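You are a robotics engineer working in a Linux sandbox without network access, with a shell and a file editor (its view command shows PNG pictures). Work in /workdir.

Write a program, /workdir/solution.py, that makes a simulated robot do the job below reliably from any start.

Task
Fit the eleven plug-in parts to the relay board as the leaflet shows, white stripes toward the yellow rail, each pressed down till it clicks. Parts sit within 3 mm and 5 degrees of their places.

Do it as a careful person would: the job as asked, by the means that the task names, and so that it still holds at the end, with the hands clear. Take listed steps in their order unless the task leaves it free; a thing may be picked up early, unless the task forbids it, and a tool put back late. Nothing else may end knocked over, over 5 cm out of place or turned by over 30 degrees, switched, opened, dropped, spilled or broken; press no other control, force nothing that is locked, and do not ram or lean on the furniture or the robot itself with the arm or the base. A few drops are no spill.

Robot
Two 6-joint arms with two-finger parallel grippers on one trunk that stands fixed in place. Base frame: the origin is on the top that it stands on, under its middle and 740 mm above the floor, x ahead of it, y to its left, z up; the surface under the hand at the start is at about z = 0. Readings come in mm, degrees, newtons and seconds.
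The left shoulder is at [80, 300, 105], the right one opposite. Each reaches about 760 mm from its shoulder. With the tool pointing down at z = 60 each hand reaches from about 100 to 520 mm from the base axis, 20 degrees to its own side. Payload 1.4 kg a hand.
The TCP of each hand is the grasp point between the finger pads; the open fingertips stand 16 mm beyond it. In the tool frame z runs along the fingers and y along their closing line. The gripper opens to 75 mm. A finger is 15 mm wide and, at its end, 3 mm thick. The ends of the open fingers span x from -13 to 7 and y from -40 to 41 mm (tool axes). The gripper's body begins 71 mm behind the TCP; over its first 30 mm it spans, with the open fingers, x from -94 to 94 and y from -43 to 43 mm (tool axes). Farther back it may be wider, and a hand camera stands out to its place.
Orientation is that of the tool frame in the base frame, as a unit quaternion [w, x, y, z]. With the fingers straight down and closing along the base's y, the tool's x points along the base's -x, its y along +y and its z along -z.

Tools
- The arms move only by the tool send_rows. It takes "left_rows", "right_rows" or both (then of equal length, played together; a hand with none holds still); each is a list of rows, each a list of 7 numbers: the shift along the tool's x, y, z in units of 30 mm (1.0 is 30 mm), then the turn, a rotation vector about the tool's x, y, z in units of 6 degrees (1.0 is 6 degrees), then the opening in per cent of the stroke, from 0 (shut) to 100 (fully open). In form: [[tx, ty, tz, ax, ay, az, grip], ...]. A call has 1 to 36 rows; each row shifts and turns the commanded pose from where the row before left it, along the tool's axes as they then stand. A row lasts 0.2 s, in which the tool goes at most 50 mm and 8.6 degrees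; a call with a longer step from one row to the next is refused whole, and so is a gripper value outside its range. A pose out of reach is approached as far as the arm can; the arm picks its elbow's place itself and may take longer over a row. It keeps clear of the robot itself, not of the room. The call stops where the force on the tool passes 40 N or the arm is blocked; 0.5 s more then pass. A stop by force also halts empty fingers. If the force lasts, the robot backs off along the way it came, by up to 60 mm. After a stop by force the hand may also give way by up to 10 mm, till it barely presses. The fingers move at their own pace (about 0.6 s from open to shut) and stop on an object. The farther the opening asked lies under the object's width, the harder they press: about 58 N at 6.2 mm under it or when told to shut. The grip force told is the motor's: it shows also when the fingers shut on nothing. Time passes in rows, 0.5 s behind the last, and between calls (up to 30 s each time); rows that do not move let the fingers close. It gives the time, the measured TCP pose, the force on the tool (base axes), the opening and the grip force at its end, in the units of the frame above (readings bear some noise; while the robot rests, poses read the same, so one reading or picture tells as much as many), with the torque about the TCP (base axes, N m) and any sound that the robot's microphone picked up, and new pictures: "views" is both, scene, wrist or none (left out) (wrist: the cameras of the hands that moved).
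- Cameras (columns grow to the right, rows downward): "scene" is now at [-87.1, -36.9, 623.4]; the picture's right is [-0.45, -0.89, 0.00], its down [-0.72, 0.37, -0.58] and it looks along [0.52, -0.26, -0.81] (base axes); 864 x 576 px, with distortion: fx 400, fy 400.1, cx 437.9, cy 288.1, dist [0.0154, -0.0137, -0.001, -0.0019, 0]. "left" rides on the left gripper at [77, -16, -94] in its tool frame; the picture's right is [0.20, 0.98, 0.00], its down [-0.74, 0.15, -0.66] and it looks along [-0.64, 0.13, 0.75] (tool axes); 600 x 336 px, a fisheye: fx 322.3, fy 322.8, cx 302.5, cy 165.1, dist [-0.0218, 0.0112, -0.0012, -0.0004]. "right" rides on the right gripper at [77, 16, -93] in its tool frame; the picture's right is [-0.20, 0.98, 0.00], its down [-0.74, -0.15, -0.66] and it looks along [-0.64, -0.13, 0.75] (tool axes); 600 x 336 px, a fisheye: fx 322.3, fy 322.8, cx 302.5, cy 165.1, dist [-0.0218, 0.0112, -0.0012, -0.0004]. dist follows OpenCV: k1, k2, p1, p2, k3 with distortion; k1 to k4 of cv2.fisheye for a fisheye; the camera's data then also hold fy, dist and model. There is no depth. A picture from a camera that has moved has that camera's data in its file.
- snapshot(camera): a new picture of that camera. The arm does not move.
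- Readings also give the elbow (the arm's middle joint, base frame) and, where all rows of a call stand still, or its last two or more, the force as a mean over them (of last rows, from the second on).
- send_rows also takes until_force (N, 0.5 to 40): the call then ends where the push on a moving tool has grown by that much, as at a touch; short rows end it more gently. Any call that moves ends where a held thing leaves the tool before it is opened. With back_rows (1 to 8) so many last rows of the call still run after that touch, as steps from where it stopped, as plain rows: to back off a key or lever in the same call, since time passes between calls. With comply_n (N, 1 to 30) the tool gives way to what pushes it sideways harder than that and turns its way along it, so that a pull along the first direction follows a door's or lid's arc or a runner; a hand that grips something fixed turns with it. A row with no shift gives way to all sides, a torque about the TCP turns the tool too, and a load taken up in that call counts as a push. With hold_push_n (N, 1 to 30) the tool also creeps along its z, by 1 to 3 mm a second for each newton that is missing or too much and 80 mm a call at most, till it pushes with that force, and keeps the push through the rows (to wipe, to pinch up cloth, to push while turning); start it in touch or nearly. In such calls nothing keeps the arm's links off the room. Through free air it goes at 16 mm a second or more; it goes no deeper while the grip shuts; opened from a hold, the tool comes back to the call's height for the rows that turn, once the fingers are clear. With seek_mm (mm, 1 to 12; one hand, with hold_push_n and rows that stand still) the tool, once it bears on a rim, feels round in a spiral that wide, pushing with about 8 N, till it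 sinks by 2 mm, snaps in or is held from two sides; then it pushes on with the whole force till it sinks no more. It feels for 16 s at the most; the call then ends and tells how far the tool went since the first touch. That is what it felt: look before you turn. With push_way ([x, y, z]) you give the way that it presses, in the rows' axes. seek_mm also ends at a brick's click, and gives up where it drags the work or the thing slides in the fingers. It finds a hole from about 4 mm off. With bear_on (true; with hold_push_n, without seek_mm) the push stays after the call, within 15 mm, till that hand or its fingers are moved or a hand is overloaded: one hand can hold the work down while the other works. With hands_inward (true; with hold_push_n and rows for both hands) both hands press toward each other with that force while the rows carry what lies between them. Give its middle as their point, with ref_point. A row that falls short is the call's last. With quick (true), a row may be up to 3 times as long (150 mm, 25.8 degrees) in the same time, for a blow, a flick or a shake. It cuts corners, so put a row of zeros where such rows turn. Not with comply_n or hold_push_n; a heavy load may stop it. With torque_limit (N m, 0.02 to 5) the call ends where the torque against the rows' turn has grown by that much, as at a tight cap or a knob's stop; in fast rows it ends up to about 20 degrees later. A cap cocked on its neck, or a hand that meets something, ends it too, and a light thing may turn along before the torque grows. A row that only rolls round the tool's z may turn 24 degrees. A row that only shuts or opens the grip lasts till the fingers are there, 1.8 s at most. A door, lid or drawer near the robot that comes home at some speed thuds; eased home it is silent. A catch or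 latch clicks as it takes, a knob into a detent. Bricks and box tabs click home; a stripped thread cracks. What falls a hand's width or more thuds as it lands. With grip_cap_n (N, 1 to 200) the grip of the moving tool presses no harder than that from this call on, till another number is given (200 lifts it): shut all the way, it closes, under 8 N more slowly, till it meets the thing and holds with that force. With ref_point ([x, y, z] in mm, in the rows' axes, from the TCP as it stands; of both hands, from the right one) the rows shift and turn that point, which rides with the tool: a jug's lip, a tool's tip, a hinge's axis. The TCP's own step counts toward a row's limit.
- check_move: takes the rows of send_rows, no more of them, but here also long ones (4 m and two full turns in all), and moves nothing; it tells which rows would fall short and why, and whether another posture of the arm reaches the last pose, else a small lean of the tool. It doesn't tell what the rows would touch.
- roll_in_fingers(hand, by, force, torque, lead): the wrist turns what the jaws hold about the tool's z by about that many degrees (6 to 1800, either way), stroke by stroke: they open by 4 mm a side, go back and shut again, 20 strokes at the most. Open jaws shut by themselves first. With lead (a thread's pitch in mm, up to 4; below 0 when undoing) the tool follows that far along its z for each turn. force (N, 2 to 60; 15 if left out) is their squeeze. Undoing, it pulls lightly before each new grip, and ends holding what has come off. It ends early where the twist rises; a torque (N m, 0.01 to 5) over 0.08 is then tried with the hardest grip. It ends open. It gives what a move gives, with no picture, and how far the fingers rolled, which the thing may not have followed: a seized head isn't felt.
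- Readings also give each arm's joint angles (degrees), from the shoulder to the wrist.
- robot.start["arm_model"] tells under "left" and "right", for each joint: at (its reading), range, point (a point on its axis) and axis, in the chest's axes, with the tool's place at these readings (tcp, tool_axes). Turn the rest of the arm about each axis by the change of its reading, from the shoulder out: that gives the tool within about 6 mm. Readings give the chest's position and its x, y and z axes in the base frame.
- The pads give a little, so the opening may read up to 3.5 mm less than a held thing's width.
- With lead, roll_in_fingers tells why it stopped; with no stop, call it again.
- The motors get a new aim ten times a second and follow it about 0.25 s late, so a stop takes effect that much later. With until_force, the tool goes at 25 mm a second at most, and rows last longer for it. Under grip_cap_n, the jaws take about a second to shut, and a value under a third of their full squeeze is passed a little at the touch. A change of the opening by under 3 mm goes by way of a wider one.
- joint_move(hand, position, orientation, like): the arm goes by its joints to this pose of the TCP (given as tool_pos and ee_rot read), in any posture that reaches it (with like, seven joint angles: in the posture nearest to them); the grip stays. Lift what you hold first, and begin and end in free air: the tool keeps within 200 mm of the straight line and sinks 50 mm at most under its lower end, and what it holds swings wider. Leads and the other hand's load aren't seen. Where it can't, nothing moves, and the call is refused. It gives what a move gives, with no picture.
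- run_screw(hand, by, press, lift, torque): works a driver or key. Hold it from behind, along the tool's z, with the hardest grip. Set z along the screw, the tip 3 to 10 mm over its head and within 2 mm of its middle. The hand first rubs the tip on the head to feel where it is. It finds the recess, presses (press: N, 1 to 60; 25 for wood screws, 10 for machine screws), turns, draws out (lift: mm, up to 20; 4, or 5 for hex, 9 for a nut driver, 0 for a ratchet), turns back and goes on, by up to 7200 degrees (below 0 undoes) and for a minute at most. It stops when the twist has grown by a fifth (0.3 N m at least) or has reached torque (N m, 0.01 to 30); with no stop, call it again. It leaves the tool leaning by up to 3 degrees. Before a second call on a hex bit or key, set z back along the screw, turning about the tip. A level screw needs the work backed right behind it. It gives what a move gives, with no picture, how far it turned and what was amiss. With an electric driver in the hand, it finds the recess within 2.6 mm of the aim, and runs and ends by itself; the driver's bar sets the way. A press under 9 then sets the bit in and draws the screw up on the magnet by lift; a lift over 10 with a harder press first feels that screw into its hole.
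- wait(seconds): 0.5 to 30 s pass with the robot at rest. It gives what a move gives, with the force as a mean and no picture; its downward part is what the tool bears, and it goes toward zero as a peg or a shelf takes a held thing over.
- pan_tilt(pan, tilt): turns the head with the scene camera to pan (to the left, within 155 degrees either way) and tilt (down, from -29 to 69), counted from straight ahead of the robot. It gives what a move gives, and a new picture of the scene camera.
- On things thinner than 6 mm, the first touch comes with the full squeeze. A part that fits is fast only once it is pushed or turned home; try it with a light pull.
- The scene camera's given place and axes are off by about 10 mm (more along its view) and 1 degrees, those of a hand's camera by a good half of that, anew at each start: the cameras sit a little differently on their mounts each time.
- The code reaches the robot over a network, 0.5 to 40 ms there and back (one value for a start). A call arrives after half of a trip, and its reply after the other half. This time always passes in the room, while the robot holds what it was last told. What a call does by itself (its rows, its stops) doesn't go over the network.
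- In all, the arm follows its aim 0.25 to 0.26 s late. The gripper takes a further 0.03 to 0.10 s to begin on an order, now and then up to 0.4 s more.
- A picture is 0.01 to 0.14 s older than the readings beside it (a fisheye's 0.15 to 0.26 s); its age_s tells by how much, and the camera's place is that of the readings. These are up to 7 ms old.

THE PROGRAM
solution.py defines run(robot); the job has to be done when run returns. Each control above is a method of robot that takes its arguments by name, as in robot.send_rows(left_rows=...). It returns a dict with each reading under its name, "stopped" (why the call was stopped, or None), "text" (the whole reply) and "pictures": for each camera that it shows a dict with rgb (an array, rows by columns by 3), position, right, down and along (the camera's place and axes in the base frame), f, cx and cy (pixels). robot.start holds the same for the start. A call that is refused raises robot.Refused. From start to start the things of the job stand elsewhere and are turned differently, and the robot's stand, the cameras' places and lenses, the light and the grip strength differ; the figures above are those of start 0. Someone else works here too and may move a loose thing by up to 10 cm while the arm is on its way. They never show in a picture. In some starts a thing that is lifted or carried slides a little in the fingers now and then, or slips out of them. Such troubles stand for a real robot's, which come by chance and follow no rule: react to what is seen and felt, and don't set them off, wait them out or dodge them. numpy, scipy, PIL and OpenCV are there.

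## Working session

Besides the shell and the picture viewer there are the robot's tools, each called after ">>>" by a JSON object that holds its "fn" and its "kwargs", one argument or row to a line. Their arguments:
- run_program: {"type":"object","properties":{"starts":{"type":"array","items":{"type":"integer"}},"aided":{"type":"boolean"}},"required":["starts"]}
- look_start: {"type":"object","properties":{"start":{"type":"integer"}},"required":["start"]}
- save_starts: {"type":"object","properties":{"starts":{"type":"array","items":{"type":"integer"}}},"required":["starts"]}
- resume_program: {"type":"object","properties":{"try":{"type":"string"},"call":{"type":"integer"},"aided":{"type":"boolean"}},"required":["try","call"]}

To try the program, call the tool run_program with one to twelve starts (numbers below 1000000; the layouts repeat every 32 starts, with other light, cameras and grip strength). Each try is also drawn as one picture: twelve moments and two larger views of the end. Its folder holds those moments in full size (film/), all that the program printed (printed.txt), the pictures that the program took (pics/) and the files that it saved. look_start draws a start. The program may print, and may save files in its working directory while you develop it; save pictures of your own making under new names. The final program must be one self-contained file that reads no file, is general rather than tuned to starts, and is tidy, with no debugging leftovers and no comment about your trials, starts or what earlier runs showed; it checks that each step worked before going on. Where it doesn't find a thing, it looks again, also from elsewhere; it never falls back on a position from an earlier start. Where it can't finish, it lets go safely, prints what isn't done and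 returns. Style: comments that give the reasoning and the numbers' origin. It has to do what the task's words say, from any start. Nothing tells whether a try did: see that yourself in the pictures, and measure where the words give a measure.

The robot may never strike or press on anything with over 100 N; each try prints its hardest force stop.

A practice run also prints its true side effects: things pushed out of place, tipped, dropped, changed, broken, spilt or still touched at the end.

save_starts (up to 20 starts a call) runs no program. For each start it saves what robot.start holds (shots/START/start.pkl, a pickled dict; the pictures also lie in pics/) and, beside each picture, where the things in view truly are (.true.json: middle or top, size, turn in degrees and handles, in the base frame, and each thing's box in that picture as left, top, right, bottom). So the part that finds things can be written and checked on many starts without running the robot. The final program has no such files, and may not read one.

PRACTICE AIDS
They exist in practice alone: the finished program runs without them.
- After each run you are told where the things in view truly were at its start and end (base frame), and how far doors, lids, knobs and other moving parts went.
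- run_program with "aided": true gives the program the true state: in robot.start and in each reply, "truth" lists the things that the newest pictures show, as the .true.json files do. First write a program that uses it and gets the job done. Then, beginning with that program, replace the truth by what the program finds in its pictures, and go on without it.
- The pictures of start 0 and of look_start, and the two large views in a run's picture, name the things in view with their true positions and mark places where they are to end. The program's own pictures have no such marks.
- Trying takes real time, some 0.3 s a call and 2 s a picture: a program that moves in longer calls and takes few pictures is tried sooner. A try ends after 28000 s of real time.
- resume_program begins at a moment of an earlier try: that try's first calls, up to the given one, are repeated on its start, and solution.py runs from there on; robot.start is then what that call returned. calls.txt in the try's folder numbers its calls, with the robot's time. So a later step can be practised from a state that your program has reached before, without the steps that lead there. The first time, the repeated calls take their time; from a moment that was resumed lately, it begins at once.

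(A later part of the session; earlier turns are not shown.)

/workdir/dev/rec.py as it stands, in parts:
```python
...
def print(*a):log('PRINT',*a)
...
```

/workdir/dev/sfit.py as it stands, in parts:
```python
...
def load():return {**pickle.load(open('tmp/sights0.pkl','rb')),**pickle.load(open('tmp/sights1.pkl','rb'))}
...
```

```bash
cd /workdir; tail -25 runs/015_start1/log.txt | cut -c1-260; echo ------; cut -c1-230 runs/015_start17/log.txt
```

```text
        ~~~~^^^^^^^^^^^^
  File "solution.py", line 2651, in run
    Job(robot).work()
    ~~~~~~~~~~~~~~~^^
  File "solution.py", line 2642, in work
    self.fit(name, KINDS[kind])
    ~~~~~~~~^^^^^^^^^^^^^^^^^^^
  File "solution.py", line 2732, in fit
    log('==',name,'call',self.robot.n,'pic',self.robot.npic,'t %.0f cpu %.0f'%(self.robot.clock,time.process_time()));checkpoint(self);_fit(self,name,kind)
                                                                                                                                       ~~~~^^^^^^^^^^^^^^^^
  File "solution.py", line 2626, in fit
    self.advance(name, self.find(kind))
    ~~~~~~~~~~~~^^^^^^^^^^^^^^^^^^^^^^^
  File "solution.py", line 2508, in advance
    self.pick(arm, part, plan.grasps.frames[index], plan.grasps.widths[index])
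    ~~~~~~~~~^^^^^^^^^^^^^^^^^^^^^^^^^^^^^^^^^^^^^^^^^^^^^^^^^^^^^^^^^^^^^^^^^
  File "solution.py", line 2701, in new
    try:r=old(self,*a,**k)
          ~~~^^^^^^^^^^^^^
  File "solution.py", line 2291, in pick
    self.parts.remove(part)
    ~~~~~~~~~~~~~~~~~^^^^^^
ValueError: list.remove(x): x not in list

== end cpu 31
------
look round 6 [('yellow', 410, -574), ('orange', 320, 218), ('blue', 145, 128), ('red', 214, 46), ('green', 437, 195), ('blue', 466, -316), ('black', 218, -170), ('green', 457, -168), ('orange', 143, -153)] 2
board 7 right 0.63 480 strain 0.0
board 8 right 0.75 577 strain 4.0
board 9 right 0.76 621 strain 1.2
board 10 right 0.71 671 strain 1.1
board 11 right 0.71 522 strain 7.8
board 12 right 0.66 603 strain 6.6
board 13 right 0.63 546 strain 5.0
look round 16 [('yellow', 410, -584), ('orange', 331, 216), ('blue', 156, 128), ('red', 224, 45), ('green', 448, 192), ('blue', 470, -330), ('green', 463, -181), ('black', 222, -181), ('orange', 148, -162)] 2
== BZ1 call 24 pic 16 t 66 cpu 6
inspect 18 black [ 222.6 -181.6   12. ] -> buzzer [ 224.7 -177.4   15.7] yaw 110 tilt 0 | true plug-in b [220.0, -175.0, 16.0] 110.0 0
  recheck 19 [-0.2  1.2 -0.2 -0.2 -0.1 -0.3] 1.07/0.91/1053 buzzer [ 224.5 -176.2   15.5] yaw 110 tilt 1 | true plug-in b [220.0, -175.0, 16.0] 110.0 0
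  picked 34 right  width 18.7 of 19.5 [-3.5  1.2 20.1] [ 0.  0. -1.]
  load 20 True [-0.3  0.2  0.1 -0.4 -0.   0.4] 0.91/0.85/779 0.92/0.84/777
  load 21 True [ 0.2 -0.1  0.  -0.5 -1.  -0.3] 0.84/0.80/716 0.84/0.87/728
  load 22 True [ 0.2 -0.  -0.1 -0.  -0.3 -0.1] 0.81/0.87/717 0.81/0.87/717
  push 48 buzzer True 3:4.7 o3:2.7 7:-1.4! end [ 0.6 -1.7 -1.4 -0.7  0.2  0.3] F [-1.7 -0.4  3.8] z [-0.  0. -1.]
== U1 call 51 pic 22 t 113 cpu 12
look round 25 [('yellow', 409, -583), ('orange', 331, 216), ('blue', 156, 128), ('red', 224, 45), ('green', 449, 192), ('blue', 471, -330), ('green', 464, -181), ('orange', 149, -162)] 2
inspect 28 purple [ 267.3 -613.6   12. ] -> processor module [ 281.6 -621.9   15.1] yaw -18 tilt 4 | true processor [276.0, -617.0, 13.0] -18.0 0
  recheck 29 [ 2.3  0.2 -0.4  0.  -0.5  0.2] 0.90/0.69/1232 processor module [ 283.9 -621.8   14.7] yaw -18 tilt 3 | true processor [276.0, -617.0, 13.0] -18.0 0
  picked 71 right  width 24.1 of 24.4 [-1.   0.  16.7] [ 0.1  0.  -1. ]
  load 30 True [ 0.2  0.2 -0.2 -0.  -0.9 -0.2] 0.71/0.51/923 0.75/0.49/943
  load 31 True [-0.1  0.1 -0.7 -0.4  3.2  0.8] 0.70/0.47/886 0.66/0.42/863
  load 32 True [ 0.2  0.  -0.4 -0.  -0.1 -0.3] 0.69/0.45/860 0.66/0.45/854
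  push 86 processor module True 3:6.4 o3:5.5 7:2.9 12:2.1 17:-0.4! end [ 0.4 -1.  -0.4 -0.3 -0.2 -0.1] F [ 0.7 -0.1 13.8] z [-0.  -0.1 -1. ]
== F1 call 89 pic 32 t 174 cpu 20
inspect 36 red [224.4  45.8  12. ] -> red fuse [226.1  42.2   4.7] yaw -66 tilt 88 | true red fuse [223.0, 43.0, 5.0] -66.0 88
board 37 left 0.62 450 strain 0.1
board 38 left 0.68 572 strain 0.7
board 39 left 0.59 505 strain 1.6
board 40 left 0.59 433 strain 1.8
board 41 left FAIL
board 42 left FAIL
board 43 left 0.61 495 strain 5.6
 X 116 44 recheck the red fuse is not where it was 0.80/0.30/685
 X 116 44 pick the red fuse is not where it was 0.80/0.30/685
PRINT setback at F1: the red fuse is not where it was
inspect 48 red [230.  34.  12.] -> red fuse [232.1  38.3   4.4] yaw -67 tilt 88 | true red fuse [223.0, 43.0, 5.0] -66.0 88
  recheck 49 [ 1.9 -0.8  0.5  0.6 -1.1 -0.4] 0.83/0.93/626 red fuse [234.   37.5   4.9] yaw -67 tilt 89 | true red fuse [223.0, 43.0, 5.0] -66.0 88
  picked 133 left  width 29.1 of 30.0 [ 0.   0.  20.2] [-0.  -0.7 -0.7]
  load 50 True [-1.4  0.1 -0.   0.2  6.6 -0.2] 0.55/0.73/312 0.82/0.76/352
  load 51 True [ 0.6 -0.  -0.6 -0.1  0.4  0.1] 0.90/0.75/390 0.87/0.83/403
  load 52 True [ 0.4 -0.2 -0.6 -0.2  0.4 -0.1] 0.89/0.81/393 0.72/0.51/361
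  push 149 red fuse True 3:6.6 o3:6.2 7:4.9 12:0.5 17:-3.9! end [-2.   1.7 -4.   0.9  0.7 -0.2] F [ 0.7 -0.7 17.4] z [ 0.6 -0.  -0.8]
== F2 call 152 pic 52 t 314 cpu 36
inspect 54 yellow [ 408.4 -590.7   12. ] -> yellow fuse [ 415.3 -597.5    4. ] yaw 80 tilt 88 | true yellow fu [414.0, -589.0, 5.0] -100.0 88
  recheck 55 [-1.1  0.3 -1.2  0.1 -0.3  0. ] 0.88/0.76/815 yellow fuse [ 414.2 -597.2    2.7] yaw 80 tilt 88 | true yellow fu [414.0, -589.0, 5.0] -100.0 88
  picked 167 right  width 29.2 of 30.0 [ 0.   2.  14.2] [ 0.   1.  -0.3]
  load 56 True [-0.4  0.2  0.9 -0.1  1.2  0.2] 0.89/0.55/669 0.84/0.51/637
  load 57 True [-0.4 -0.1  0.6 -0.2 -0.2 -0.1] 0.89/0.58/672 0.84/0.50/638
  approach 172 short 7.3 [-0.4 -1.8  7. ]
  recheck 58 [ 1.6  0.8  1.3 -0.1 -0.6 -0.5] 0.94/0.72/827 yellow fuse [ 111.2 -531.1    5.5] yaw 104 tilt 88 | true yellow fu [109.0, -525.0, 5.0] -75.0 88
  set down 175
  recheck 59 [-1.   0.7  0.3  0.1  0.1  0.7] 0.95/0.78/922 yellow fuse [ 110.2 -530.5    5.8] yaw 105 tilt 88 | true yellow fu [109.0, -525.0, 5.0] -75.0 88
  approach 179 short 12.7 [ 0.6  1.  12.6]
 X 180 59 pick the fingers met something 13 mm early 0.95/0.78/922
PRINT setback at F2: the fingers met something 13 mm early
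inspect 61 yellow [ 111.2 -531.1    5.5] -> yellow fuse [ 110.  -530.7    4.6] yaw -75 tilt 88 | true yellow fu [109.0, -525.0, 5.0] -75.0 88
 X 186 62 recheck the yellow fuse is not where it was 0.43/0.65/493
 X 186 62 pick the yellow fuse is not where it was 0.43/0.65/493
PRINT setback at F2: the yellow fuse is not where it was
inspect 64 yellow [ 109.6 -526.6   12. ] -> yellow fuse [ 109.  -531.7    4.6] yaw -75 tilt 87 | true yellow fu [109.0, -525.0, 5.0] -75.0 88
  recheck 65 [ 3.2 -0.1  1.2 -0.1 -0.6  0.1] 0.93/0.72/825 yellow fuse [ 112.2 -531.8    5.9] yaw -75 tilt 87 | true yellow fu [109.0, -525.0, 5.0] -75.0 88
  picked 197 right  width 28.1 of 30.0 [-0.  -2.  14.2] [-0.  -1.  -0.3]
  load 66 True [ 0.3 -0.1 -0.9 -0.1 -0.4  0.3] 0.93/0.53/713 0.92/0.54/717
  load 67 True [ 0.9  0.2  7.8  0.3 40.6  0.1] 0.26/0.54/270 0.76/0.57/309
 X 200 67 set_down the part cannot be set down as it now sits 0.76/0.57/309
PRINT setback at F2: the part cannot be set down as it now sits
  aside 207 [ 110.9 -525.     2.9]
inspect 69 yellow [ 110.9 -525.     2.9] -> yellow fuse [ 111.7 -526.     4.6] yaw 62 tilt 87 | true yellow fu [111.0, -519.0, 5.0] -118.0 88
  recheck 70 [-1.3  0.8  0.2  0.1  0.2 -0.3] 0.94/0.82/927 yellow fuse [ 110.4 -525.2    4.8] yaw 62 tilt 87 | true yellow fu [111.0, -519.0, 5.0] -118.0 88
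  approach 215 short 9.8 [0.1 1.6 9.7]
 X 216 70 pick the fingers met something 10 mm early 0.94/0.82/927
PRINT setback at F2: the fingers met something 10 mm early
inspect 72 yellow [ 111.7 -526.     4.6] -> yellow fuse [ 110.8 -525.6    4.5] yaw -118 tilt 88 | true yellow fu [111.0, -519.0, 5.0] -118.0 88
  recheck 73 [-0.6 -0.   0.5  0.1  0.2 -0.5] 0.84/0.80/840 yellow fuse [ 110.2 -525.6    5. ] yaw -119 tilt 88 | true yellow fu [111.0, -519.0, 5.0] -118.0 88
  picked 228 right  width 29.4 of 30.0 [ 0.   0.  20.2] [-0.  -0.9 -0.5]
  load 74 True [ 0.5  0.2 -0.7  0.1 -2.2  0.1] 0.84/0.79/817 0.82/0.79/799
  load 75 True [ 0.4 -0.  -0.3  0.1 -0.6 -0.3] 0.91/0.62/832 0.75/0.26/754
  load 76 True [ 0.2  0.  -0.3  0.1 -0.1 -0. ] 0.90/0.75/860 0.73/0.20/721
  push 245 yellow fuse True 3:7.2 o3:5.6 7:2.1 12:-0.5 17:-4.9! end [-2.3 -2.6 -5.1 -0.2  0.8 -0.2] F [ 6.3  3.2 12. ] z [ 0.8 -0.  -0.6]
== K1 call 248 pic 76 t 495 cpu 63
inspect 82 blue [ 471.  -330.6   12. ] -> blue relay [ 469.8 -332.3   12.4] yaw 107 tilt 3 | true blue rela [460.0, -322.0, 19.0] 109.0 0
  recheck 83 [-2.2  0.1 -0.5  1.8  1.5  1.2] 1.00/0.51/1121 blue relay [ 467.7 -332.2   11.9] yaw 108 tilt 0 | true blue rela [460.0, -322.0, 19.0] 109.0 0
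  picked 270 right  width 25.9 of 27.0 [ 1.  -0.  27.8] [ 0.  0. -1.]
  load 84 True [0.2 0.1 0.4 0.2 1.  0. ] 0.83/0.62/1039 0.83/0.62/1040
  load 85 True [ 0.9  0.2 -0.6  0.2 -1.   0.2] 0.91/0.79/1186 0.90/0.82/1199
  load 86 True [ 0.1 -0.  -0.1 -0.  -0.   0. ] 0.91/0.78/1167 0.91/0.78/1166
  push 286 blue relay True 3:3.9 o3:3.5 7:2.2 12:0.6 17:-2.7! end [-1.   1.9 -2.7  0.8  0.8 -0.2] F [ 0.1  0.3 16.6] z [-0.  0. -1.]
== K2 call 289 pic 86 t 571 cpu 79
inspect 89 orange [ 130.2 -174.4   12. ] -> orange relay [ 141.2 -155.6   19.1] yaw -131 tilt 1 | true orange re [133.0, -152.0, 19.0] -130.0 0
  recheck 90 [ 0.6  1.5 -0.   0.2 -0.1  0.2] 1.01/0.88/1268 orange relay [ 141.8 -154.    19. ] yaw -131 tilt 1 | true orange re [133.0, -152.0, 19.0] -130.0 0
  picked 305 right  width 25.8 of 27.0 [ 1.  -0.  27.8] [ 0.  0. -1.]
  load 91 True [-0.3  0.2  0.9  0.6 -0.1 -0.3] 0.89/0.80/1134 0.89/0.80/1127
  load 92 True [ 0.5  0.1 -0.7  0.  -0.2  0.3] 0.92/0.87/1227 0.92/0.87/1229
  load 93 True [ 0.3  0.  -0.5 -0.1 -0.1  0. ] 0.93/0.88/1230 0.93/0.88/1230
  push 317 orange relay True 3:5.3 o3:4.3 7:1.7 12:-1.3! end [-0.3  1.  -1.3 -0.1  0.1 -0.2] F [ 0.1  0.  10.6] z [-0. -0. -1.]
== K3 call 320 pic 93 t 618 cpu 90
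inspect 95 orange [329.4 215.   12. ] -> orange relay [332.6 203.1  18.8] yaw 54 tilt 0 | true orange re [320.0, 209.0, 19.0] 53.0 0
  recheck 96 [ 1.6 -0.1 -0.1  0.  -0.3 -1.3] 0.92/0.87/1303 orange relay [334.2 202.9  18.7] yaw 52 tilt 0 | true orange re [320.0, 209.0, 19.0] 53.0 0
  picked 333 left  width 26.0 of 27.0 [ 8.   0.  20.2] [ 0.7  0.  -0.7]
  load 97 True [ 0.2  0.1 -0.2 -0.4 -0.2 -0.3] 0.87/0.69/1129 0.88/0.62/1105
  load 98 True [ 0.   0.1  0.1 -0.5  0.1 -0.3] 0.92/0.66/1168 0.92/0.58/1145
  load 99 True [-0.4 -0.1 -0.4  0.2  0.4 -0.5] 0.86/0.69/849 0.69/0.16/733
PRINT setback at K3: the orange relay cannot be seated as it now sits
  aside 345 [167.3 -84.8  21.5]
inspect 102 orange [167.3 -84.8  21.5] -> orange relay [167.  -80.7  19.2] yaw -136 tilt 1 | true orange re [158.0, -77.0, 19.0] -135.0 0
  recheck 103 [ 1.4  1.  -0.2  0.3  0.2  0.2] 1.02/0.82/1253 orange relay [168.4 -79.8  19. ] yaw -135 tilt 1 | true orange re [158.0, -77.0, 19.0] -135.0 0
  picked 362 right  width 25.7 of 27.0 [ 1.  -0.  27.8] [ 0.  0. -1.]
  load 104 True [-0.2  0.   1.4 -0.3  1.4  0.2] 0.89/0.78/1132 0.89/0.81/1140
  load 105 True [ 0.7  0.1 -0.2  0.  -1.   0.3] 0.74/0.83/1013 0.73/0.81/1017
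  load 106 True [ 0.4  0.  -0.7  0.  -0.4 -0.1] 0.85/0.85/1148 0.85/0.85/1150
  push 376 orange relay True 3:5.0 o3:4.0 7:1.9 12:0.7 17:-2.6! end [-0.9  2.1 -2.6  0.3  0.2 -0.5] F [-1.8 -1.1 13.2] z [-0. -0. -1.]
== K4 call 379 pic 106 t 724 cpu 101
inspect 109 blue [162.9 125.7  12. ] -> blue relay [158.6 112.4  19.2] yaw -5 tilt 1 | true blue rela [146.0, 119.0, 19.0] -4.0 0
 X 389 110 recheck the blue relay is not where it was 0.49/0.14/525
 X 389 110 pick the blue relay is not where it was 0.49/0.14/525
PRINT setback at K4: the blue relay is not where it was
inspect 112 blue [163.4 117.5  12. ] -> blue relay [158.5 112.8  19.1] yaw -4 tilt 0 | true blue rela [146.0, 119.0, 19.0] -4.0 0
 X 398 113 recheck the blue relay is not where it was 0.15/0.07/170
 X 398 113 pick the blue relay is not where it was 0.15/0.07/170
PRINT setback at K4: the blue relay is not where it was
inspect 115 blue [151.8 122.5  12. ] -> blue relay [157.3 112.   19. ] yaw -5 tilt 0 | true blue rela [146.0, 119.0, 19.0] -4.0 0
  recheck 116 [ 0.6  7.5  1.  -0.1  0.3  0.7] 1.01/0.72/1110 blue relay [157.9 119.5  20. ] yaw -4 tilt 1 | true blue rela [146.0, 119.0, 19.0] -4.0 0
  picked 413 right  width 20.2 of 20.6 [ 0.   0.  28.5] [ 0.   0.2 -1. ]
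  load 117 True [ 0.1 -0.2 -1.5 -0.8  0.2  0.2] 0.71/0.71/887 0.70/0.77/898
  load 118 True [ 0.5  0.1 -0.7  0.2  0.1  0. ] 0.94/0.65/1081 0.90/0.72/1085
  load 119 True [ 0.6  0.1 -0.9 -0.1 -0.4  0.1] 0.92/0.68/1062 0.90/0.71/1065
  push 429 blue relay True 3:8.4 o3:6.2 7:4.3 12:3.1 17:1.0! end [ 0.8 -0.5  1.  -0.4 -0.4 -0.3] F [-1.2 -0.3 15.4] z [ 0.2 -0.  -1. ]
== X1 call 432 pic 119 t 843 cpu 111
inspect 121 green [ 461.8 -195.4   12. ] -> 6-way terminal block [ 469.4 -184.9   12.5] yaw 115 tilt 0 | true six-way t [461.0, -176.0, 13.0] 116.0 0
inspect 123 green [453.7 183.5  12. ] -> 4-way terminal block [456.9 180.9  12.8] yaw 45 tilt 1 | true four-way  [444.0, 188.0, 13.0] 45.0 0
look round 126 [('green', 277, -75)] 2
inspect 128 green [277.9 -75.7  16. ] -> None
inspect 131 green [ 355.4 -602.8   12. ] -> 3-way terminal block [ 353.8 -599.6   12.6] yaw 171 tilt 1 | true three-way [351.0, -590.0, 13.0] 172.0 0
  recheck 132 [ 0.2  1.  -0.   0.3 -0.1  0.3] 0.91/0.75/411 3-way terminal block [ 354.  -598.7   12.6] yaw 172 tilt 0 | true three-way [351.0, -590.0, 13.0] 172.0 0
  picked 462 right  width 14.3 of 15.0 [-0.  -1.  15.4] [ 0.  0. -1.]
  load 133 True [ 0.7 -0.   0.  -0.4 -0.5 -0.4] 0.64/0.57/272 0.64/0.57/273
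  load 134 True [ 0.   0.1  0.1  0.2  1.6 -0.2] 0.43/0.60/202 0.43/0.59/202
  load 135 True [ 0.2  0.1 -0.3  0.  -0.1 -0.1] 0.34/0.65/174 0.34/0.66/175
  push 476 3-way terminal block True 3:9.4 o3:8.9 7:8.0 12:7.8 o3:4.1 7:2.4! end [ 0.9 -0.6  2.4 -0.2 -0.4  0.2] F [ 2.8  0.9 10. ] z [-0.  0. -1.]
== X2 call 479 pic 135 t 942 cpu 127
  recheck 136 [ 0.3  2.  -0.6  0.  -0.4 -0.3] 1.03/0.66/714 6-way terminal block [ 469.7 -182.6   12. ] yaw 115 tilt 0 | true six-way t [461.0, -176.0, 13.0] 116.0 0
  picked 489 right  width 13.8 of 14.2 [ 1.  -0.  15.4] [ 0.  0. -1.]
  load 137 True [ 0.7  0.3  1.   0.1 -0.9  0.3] 0.72/0.58/478 0.74/0.59/483
  load 138 False [-0.1  0.   0.4 -0.   0.5 -0.2] 0.22/0.41/177 0.23/0.39/197
PRINT setback at X2: the 6-way terminal block sits amiss in the fingers
  approach 495 short 8.5 [0.3 0.9 8.4]
  aside 497 [ 110.9 -529.4   18. ]
inspect 140 green [ 110.9 -529.4   18. ] -> 6-way terminal block [ 110.9 -530.4   13.3] yaw 120 tilt 1 | true six-way t [109.0, -524.0, 13.0] 120.0 0
  recheck 141 [ 0.2 -1.3  0.4 -0.4  0.4  0.2] 1.00/0.77/720 6-way terminal block [ 111.1 -531.7   13.8] yaw 120 tilt 1 | true six-way t [109.0, -524.0, 13.0] 120.0 0
  picked 510 right  width 14.1 of 14.2 [ 1.  -0.  15.4] [ 0.  0. -1.]
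  load 142 True [ 0.4 -0.  -0.2 -0.1 -0.1  0.1] 0.69/0.50/471 0.68/0.50/469
  load 143 False [ 0.1  0.1 -0.3  0.1 -0.7 -0.2] 0.25/0.40/200 0.25/0.37/197
PRINT setback at X2: the 6-way terminal block sits amiss in the fingers
  aside 520 [ 138.2 -531.1   14.6]
inspect 145 green [ 138.2 -531.1   14.6] -> 6-way terminal block [ 137.4 -529.9   13.1] yaw 119 tilt 1 | true six-way t [136.0, -522.0, 13.0] 120.0 0
  recheck 146 [ 0.1 -0.5  0.4  0.   0.2 -0.1] 0.98/0.82/928 6-way terminal block [ 137.5 -530.4   13.5] yaw 119 tilt 1 | true six-way t [136.0, -522.0, 13.0] 120.0 0
  picked 530 right  width 29.0 of 30.0 [ 0.   0.  16.9] [ 0.   0.2 -1. ]
  load 147 True [ 0.2  0.1 -1.9  0.1 -1.3 -0.2] 0.61/0.58/600 0.59/0.60/599
  load 148 True [ 0.5  0.1 -0.6  0.3  1.5  0.1] 0.42/0.63/459 0.41/0.62/460
  load 149 True [ 0.2  0.  -0.4  0.2 -0.9  0.1] 0.36/0.73/428 0.36/0.72/427
  push 542 6-way terminal block True 3:5.0 o3:4.8 7:3.4! end [-0.5 -0.8  3.4  0.   0.4 -0.2] F [0.5 1.1 8.6] z [ 0.1  0.  -1. ]
== X3 call 545 pic 149 t 1056 cpu 146
  recheck 150 [ 0.4 -1.1 -0.3 -0.3 -0.2 -0.6] 0.69/0.42/394 4-way terminal block [457.4 179.9  12.5] yaw 44 tilt 1 | true four-way  [444.0, 188.0, 13.0] 45.0 0
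  picked 554 left  width 13.8 of 14.2 [ 4.   0.  14.7] [ 0.6  0.  -0.8]
  load 151 True [ 1.4 -0.4  0.7 -1.1 -0.8  0.3] 0.74/0.57/376 0.76/0.61/383
  load 152 True [-0.   0.1  0.  -0.4  0.1 -0. ] 0.74/0.52/370 0.75/0.48/361
  recheck 153 [ 3.8  0.3  0.5 -0.3  0.   1. ] 0.78/0.37/407 4-way terminal block [173.8 -78.3  13.5] yaw 1 tilt 0 | true four-way  [160.0, -72.0, 13.0] 0.0 0
  set down 564
 X 567 154 recheck the 4-way terminal block is not where it was -0.23/0.09/-88
 X 567 154 pick the 4-way terminal block is not where it was -0.23/0.09/-88
PRINT setback at X3: the 4-way terminal block is not where it was
inspect 157 green [168.7 -72.7  12. ] -> 4-way terminal block [169.  -75.   13.2] yaw -1 tilt 1 | true four-way  [160.0, -72.0, 13.0] 0.0 0
  recheck 158 [ 0.8  1.8  0.2  0.1 -0.1 -0.6] 0.96/0.76/524 4-way terminal block [169.8 -73.2  13.4] yaw -1 tilt 1 | true four-way  [160.0, -72.0, 13.0] 0.0 0
  picked 582 right  width 14.0 of 14.2 [ 1.  -0.  15.4] [ 0.  0. -1.]
  load 159 False [ 0.2  0.1 -0.3  0.1 -1.5 -0.1] 0.41/0.39/208 0.41/0.41/215
PRINT setback at X3: the 4-way terminal block sits amiss in the fingers
  aside 591 [ 139.5 -532.4   15. ]
inspect 161 green [ 139.5 -532.4   15. ] -> 4-way terminal block [ 139.2 -532.4   13. ] yaw 104 tilt 1 | true four-way  [138.0, -524.0, 13.0] 104.0 0
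  recheck 162 [ 0.2  0.1 -0.1 -0.1  0.3 -0.2] 0.96/0.72/518 4-way terminal block [ 139.4 -532.3   13. ] yaw 104 tilt 1 | true four-way  [138.0, -524.0, 13.0] 104.0 0
  picked 603 right  width 13.8 of 14.2 [ 1.  -0.  15.4] [ 0.  0. -1.]
  load 163 True [-0.7 -0.2 -0.7 -0.  -0.  -0.1] 0.65/0.41/327 0.63/0.44/329
  load 164 False [-0.   0.1 -0.1 -0.4 -0.4  0.1] 0.18/0.34/113 0.20/0.26/126
PRINT setback at X3: the 4-way terminal block sits amiss in the fingers
  aside 613 [ 140.3 -532.7   13.5]
inspect 166 green [ 140.3 -532.7   13.5] -> 4-way terminal block [ 139.1 -531.6   13.1] yaw 119 tilt 1 | true four-way  [137.0, -524.0, 13.0] 119.0 0
  recheck 167 [-0.7 -1.   0.2  0.2 -0.2 -0.5] 0.99/0.72/513 4-way terminal block [ 138.3 -532.6   13.2] yaw 119 tilt 1 | true four-way  [137.0, -524.0, 13.0] 119.0 0
  picked 623 right  width 19.4 of 20.0 [-0.  -2.  16.9] [-0.  -0.2 -1. ]
  load 168 True [ 0.8 -0.1 -0.1  0.6 -0.   0.1] 0.61/0.65/325 0.61/0.66/333
  load 169 True [ 0.4  0.1 -0.3 -0.   1.4  0.1] 0.65/0.68/348 0.64/0.72/352
  load 170 True [ 0.2  0.  -0.3  0.  -0.   0. ] 0.62/0.70/332 0.62/0.70/332
  push 637 4-way terminal block True 3:4.5 o3:3.3 7:1.0! end [ 1.5  0.5  0.9  0.1 -0.3 -0. ] F [1.4 0.7 6.8] z [-0.2  0.  -1. ]
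== end cpu 170
```

View /workdir/runs/015_start17/film.png

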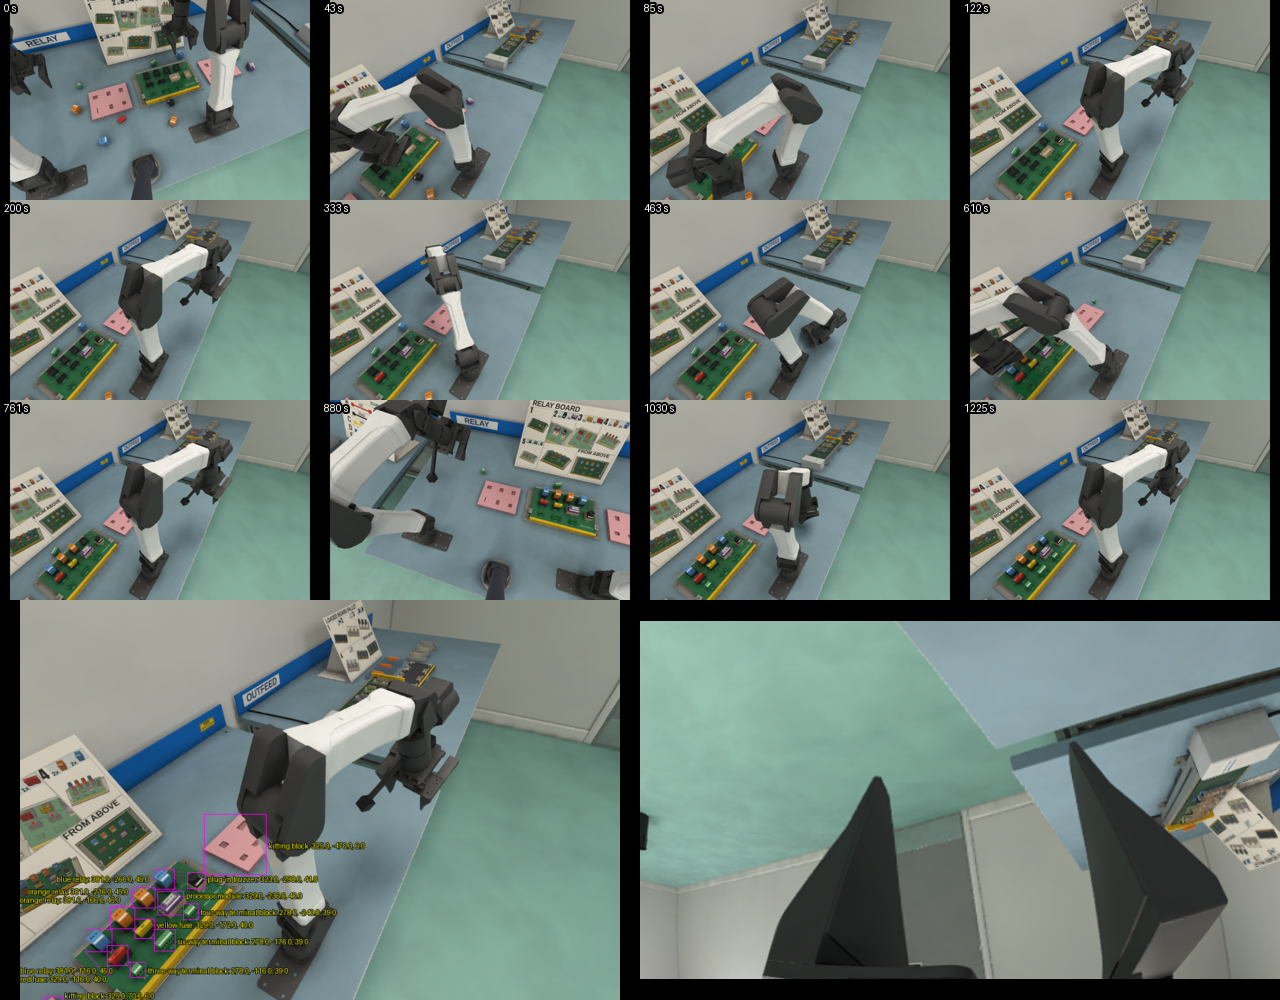

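```bash
cd /workdir; ls -l --time-style=full-iso runs/015_start17/ | cut -c24-120; ls -l --time-style=full-iso solution.py runs/015_start17/p/1.pkl runs/015_start17/p/170.pkl| cut -c24-120; grep -v "^  load\|^board" runs/015_start1/log.txt | head -20 | cut -c1-220; du -sh runs; df -h . | tail -1
```

```text
t 1204580 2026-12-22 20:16:31.844271039 +0000 calls.pkl
t   13914 1970-01-01 00:00:00.000000000 +0000 calls.txt
t    4096 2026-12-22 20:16:55.796997823 +0000 film
t 1355681 1970-01-01 00:00:00.000000000 +0000 film.png
t   17227 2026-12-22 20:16:31.844998898 +0000 log.txt
t   45163 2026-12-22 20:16:20.524999407 +0000 notes.pkl
t    4096 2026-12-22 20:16:20.432999411 +0000 p
t   16384 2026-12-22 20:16:20.419094640 +0000 pics
t       0 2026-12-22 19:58:48.169550798 +0000 printed.txt
t  145242 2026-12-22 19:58:47.634203282 +0000 solution.py
t  415231 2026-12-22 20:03:18.690485790 +0000 state152.pkl
t  283619 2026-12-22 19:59:43.796212764 +0000 state24.pkl
t  585744 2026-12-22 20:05:49.937027726 +0000 state248.pkl
t  588528 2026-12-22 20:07:00.257024568 +0000 state289.pkl
t  595311 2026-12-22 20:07:51.489022267 +0000 state320.pkl
t  680222 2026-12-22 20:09:25.745018034 +0000 state379.pkl
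t  691679 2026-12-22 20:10:58.845013853 +0000 state432.pkl
t  726522 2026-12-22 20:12:38.549009375 +0000 state479.pkl
t  288357 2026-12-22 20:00:27.541879844 +0000 state51.pkl
t  736180 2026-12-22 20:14:22.065004726 +0000 state545.pkl
t  388322 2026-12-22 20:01:24.473039647 +0000 state89.pkl
t 1495837 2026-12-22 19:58:48.936283127 +0000 runs/015_start17/p/1.pkl
t  610520 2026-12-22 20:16:20.436437083 +0000 runs/015_start17/p/170.pkl
t  145242 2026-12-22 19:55:03.921694946 +0000 solution.py
look round 6 [('yellow', 169, -399), ('orange', 391, 261), ('black', 493, 32), ('red', 197, 6), ('orange', 555, 25), ('green', 499, 193), ('orange', 589, 26), ('purple', 316, -374), ('black', -40, -814), ('green', 456, -
look round 16 [('black', -40, -814), ('yellow', 166, -404), ('orange', 387, 258), ('black', 488, 29), ('red', 194, 4), ('orange', 550, 22), ('green', 496, 189), ('orange', 583, 21), ('purple', 313, -371), ('green', 453, 
== BZ1 call 23 pic 16 t 59 cpu 6
inspect 18 black [ -40.1 -814.2   12. ] -> None
inspect 20 black [488.9  29.7  12. ] -> buzzer [488.1  36.1  15.5] yaw 131 tilt 0 | true plug-in b [490.0, 46.0, 16.0] 131.0 0
inspect 22 orange [550.8  22.   12. ] -> orange relay [556.5  26.5  18.9] yaw -88 tilt 1 | true orange re [557.0, 38.0, 19.0] -87.0 0
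  recheck 23 [ 1.2 -0.8 -0.1 -0.2 -0.3 -0.6] 1.01/0.92/901 buzzer [489.4  35.6  15.6] yaw 130 tilt 0 | true plug-in b [490.0, 46.0, 16.0] 131.0 0
  approach 40 short 20.0 [-2.3  0.5 19.8]
 X 41 23 pick the fingers met something 20 mm early 1.01/0.92/901
PRINT setback at BZ1: the fingers met something 20 mm early
inspect 25 black [488.2  36.4  15.6] -> buzzer [487.4  36.3  15.4] yaw 131 tilt 0 | true plug-in b [490.0, 46.0, 16.0] 131.0 0
  recheck 26 [ 0.   0.   0.6 -0.2  0.  -0.4] 1.04/0.83/796 buzzer [487.4  36.3  16. ] yaw 130 tilt 1 | true plug-in b [490.0, 46.0, 16.0] 131.0 0
  picked 52 right  width 18.2 of 19.5 [-5.2  0.2 23.9] [-0.6 -0.3 -0.8]
  recheck 29 [ 1.5 -1.2  0.  -0.  -0.  -0.1] 0.83/0.45/589 buzzer [  -6.6 -562.2   15.5] yaw 134 tilt 0 | true plug-in b [8.0, -560.0, 16.0] 135.0 0
  set down 63
  recheck 30 [-0.8 -2.8  0.6  0.1  0.   0.6] 0.84/0.64/755 buzzer [  -7.4 -565.    16.1] yaw 135 tilt 0 | true plug-in b [8.0, -560.0, 16.0] 135.0 0
  picked 70 right  width 19.8 of 19.5 [-0.  -0.8 20.1] [ 0.  0. -1.]
  push 84 buzzer True 3:3.0 o3:1.8 7:-0.4! end [ 0.7 -0.5 -0.4 -0.2 -0.1  0.1] F [1.  0.8 7.5] z [-0.  0. -1.]
== U1 call 87 pic 33 t 189 cpu 24
inspect 37 purple [ 313.9 -371.2   12. ] -> processor module [ 310.5 -375.9   15.6] yaw -100 tilt 22 | true processor [322.0, -368.0, 16.0] -99.0 20
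997M	runs
/dev/vda        252G  2.7G   79G   4% /
```

```bash
cd /workdir; python3 - <<'E'
import pickle,numpy as np
for s in (0,17,1):
    d=pickle.load(open(f'shots/{s}/start.pkl','rb'))
    print(s,d['chest position'],d['chest axes'])
    for h in ('left','right'):
        m=d['arm_model'][h]
        print(h,{k:(v if k!='joints' else [(j['at'],j['point']) for j in v]) for k,v in m.items()} if isinstance(m,dict) else m)
E
```

```text
0 [-0.1, -0.2, 104.9] [[1.0, 0.0, 0.0], [0.0, 1.0, 0.0], [0.0, 0.0, 1.0]]
left {'at': [0.41, 25.21, 0.0, 75.56, 79.96, 89.79, 0.34], 'range': [[-148.0, 173.0], [-88.0, 118.0], [0.0, 0.0], [2.0, 175.0], [-88.0, 88.0], [2.0, 178.0], [-118.0, 118.0]], 'point': [[60.0, 300.0, -40.9], [80.0, 299.8, 0.0], [80.0, 299.8, 0.0], [192.4, 299.0, 238.9], [444.3, 297.2, 252.1], [482.9, 296.9, 177.6], [442.9, 297.1, 142.8]], 'axis': [[0.0, 0.0, -1.0], [0.0072, 1.0, 0.0], [0.0, 0.0, 0.0], [0.0072, 1.0, 0.0], [0.0072, 1.0, 0.0], [0.9999, -0.0072, -0.0127], [0.0128, 0.0036, 0.9999]], 'slides': [False, False, False, False, False, False, False], 'tcp': [397.3, 296.7, 12.3], 'tool_axes': [[-0.9999, 0.0012, 0.0128], [0.0011, 1.0, -0.0037], [-0.0128, -0.0036, -0.9999]]}
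right {'at': [-62.01, 21.33, 0.0, 79.98, 78.0, 90.28, -61.89], 'range': [[-148.0, 173.0], [-88.0, 118.0], [0.0, 0.0], [2.0, 175.0], [-88.0, 88.0], [2.0, 178.0], [-118.0, 118.0]], 'point': [[60.0, -300.0, -40.9], [69.4, -317.6, 0.0], [69.4, -317.6, 0.0], [114.5, -402.4, 246.0], [232.7, -625.0, 256.8], [251.7, -660.6, 183.3], [233.2, -626.2, 147.5]], 'axis': [[0.0, 0.0, 1.0], [0.883, 0.4693, 0.0], [0.0, 0.0, 0.0], [0.883, 0.4693, 0.0], [0.883, 0.4693, 0.0], [-0.4693, 0.883, -0.0122], [0.0014, -0.0131, -0.9999]], 'slides': [False, False, False, False, False, False, False], 'tcp': [189.4, -627.8, 16.4], 'tool_axes': [[-1.0, 0.0022, -0.0014], [0.0022, 0.9999, -0.0131], [0.0014, -0.0131, -0.9999]]}
17 [0.1, -0.1, 105.0] [[1.0, 0.0, 0.0], [0.0, 1.0, 0.0], [0.0, 0.0, 1.0]]
left {'at': [0.36, 25.03, 0.0, 75.64, 80.7, 89.72, 0.34], 'range': [[-148.0, 173.0], [-88.0, 118.0], [0.0, 0.0], [2.0, 175.0], [-88.0, 88.0], [2.0, 178.0], [-118.0, 118.0]], 'point': [[60.0, 300.0, -40.9], [80.0, 299.9, 0.0], [80.0, 299.9, 0.0], [191.7, 299.2, 239.2], [443.6, 297.6, 252.8], [481.3, 297.4, 177.9], [441.0, 297.5, 143.5]], 'axis': [[0.0, 0.0, -1.0], [0.0062, 1.0, 0.0], [0.0, 0.0, 0.0], [0.0062, 1.0, 0.0], [0.0062, 1.0, 0.0], [0.9997, -0.0062, -0.0239], [0.024, 0.0047, 0.9997]], 'slides': [False, False, False, False, False, False, False], 'tcp': [393.8, 296.8, 13.6], 'tool_axes': [[-0.9997, 0.0002, 0.024], [0.0001, 1.0, -0.0048], [-0.024, -0.0047, -0.9997]]}
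right {'at': [0.34, 25.93, 0.0, 73.61, 82.11, 89.86, 0.66], 'range': [[-148.0, 173.0], [-88.0, 118.0], [0.0, 0.0], [2.0, 175.0], [-88.0, 88.0], [2.0, 178.0], [-118.0, 118.0]], 'point': [[60.0, -300.0, -40.9], [80.0, -299.9, 0.0], [80.0, -299.9, 0.0], [195.4, -299.2, 237.5], [447.0, -297.7, 256.0], [484.3, -297.5, 180.9], [443.8, -297.6, 146.8]], 'axis': [[0.0, 0.0, 1.0], [-0.006, 1.0, 0.0], [0.0, 0.0, 0.0], [-0.006, 1.0, 0.0], [-0.006, 1.0, 0.0], [-0.9996, -0.006, 0.0288], [-0.0288, 0.0023, -0.9996]], 'slides': [False, False, False, False, False, False, False], 'tcp': [396.1, -297.1, 17.1], 'tool_axes': [[-0.9996, 0.0055, 0.0288], [0.0056, 1.0, 0.0022], [-0.0288, 0.0023, -0.9996]]}
1 [0.1, -0.0, 105.0] [[1.0, 0.0, 0.0], [0.0, 1.0, 0.0], [0.0, 0.0, 1.0]]
left {'at': [0.39, 25.19, 0.0, 75.64, 80.34, 89.72, 0.42], 'range': [[-148.0, 173.0], [-88.0, 118.0], [0.0, 0.0], [2.0, 175.0], [-88.0, 88.0], [2.0, 178.0], [-118.0, 118.0]], 'point': [[60.0, 300.0, -40.9], [80.0, 299.8, 0.0], [80.0, 299.8, 0.0], [192.4, 299.1, 238.9], [444.3, 297.3, 251.8], [482.2, 297.1, 177.0], [442.0, 297.2, 142.6]], 'axis': [[0.0, 0.0, -1.0], [0.0068, 1.0, 0.0], [0.0, 0.0, 0.0], [0.0068, 1.0, 0.0], [0.0068, 1.0, 0.0], [0.9998, -0.0068, -0.0204], [0.0204, 0.0048, 0.9998]], 'slides': [False, False, False, False, False, False, False], 'tcp': [395.4, 296.6, 12.5], 'tool_axes': [[-0.9998, -0.0005, 0.0204], [-0.0006, 1.0, -0.0048], [-0.0204, -0.0048, -0.9998]]}
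right {'at': [0.32, 25.82, 0.0, 73.71, 81.72, 89.85, 0.48], 'range': [[-148.0, 173.0], [-88.0, 118.0], [0.0, 0.0], [2.0, 175.0], [-88.0, 88.0], [2.0, 178.0], [-118.0, 118.0]], 'point': [[60.0, -300.0, -40.9], [80.0, -299.9, 0.0], [80.0, -299.9, 0.0], [195.0, -299.2, 237.7], [446.5, -297.8, 256.3], [484.4, -297.6, 181.4], [444.2, -297.8, 147.0]], 'axis': [[0.0, 0.0, 1.0], [-0.0056, 1.0, 0.0], [0.0, 0.0, 0.0], [-0.0056, 1.0, 0.0], [-0.0056, 1.0, 0.0], [-0.9997, -0.0056, 0.0218], [-0.0218, 0.0025, -0.9998]], 'slides': [False, False, False, False, False, False, False], 'tcp': [397.3, -297.3, 17.0], 'tool_axes': [[-0.9998, 0.0027, 0.0218], [0.0028, 1.0, 0.0025], [-0.0218, 0.0025, -0.9998]]}
```

```bash
cd /workdir; export OMP_NUM_THREADS=1 OPENBLAS_NUM_THREADS=1; SC=0.8 python3 dev/see.py 015_17:77-84,110,116,138,143 && echo ok
```

```text
ok
```

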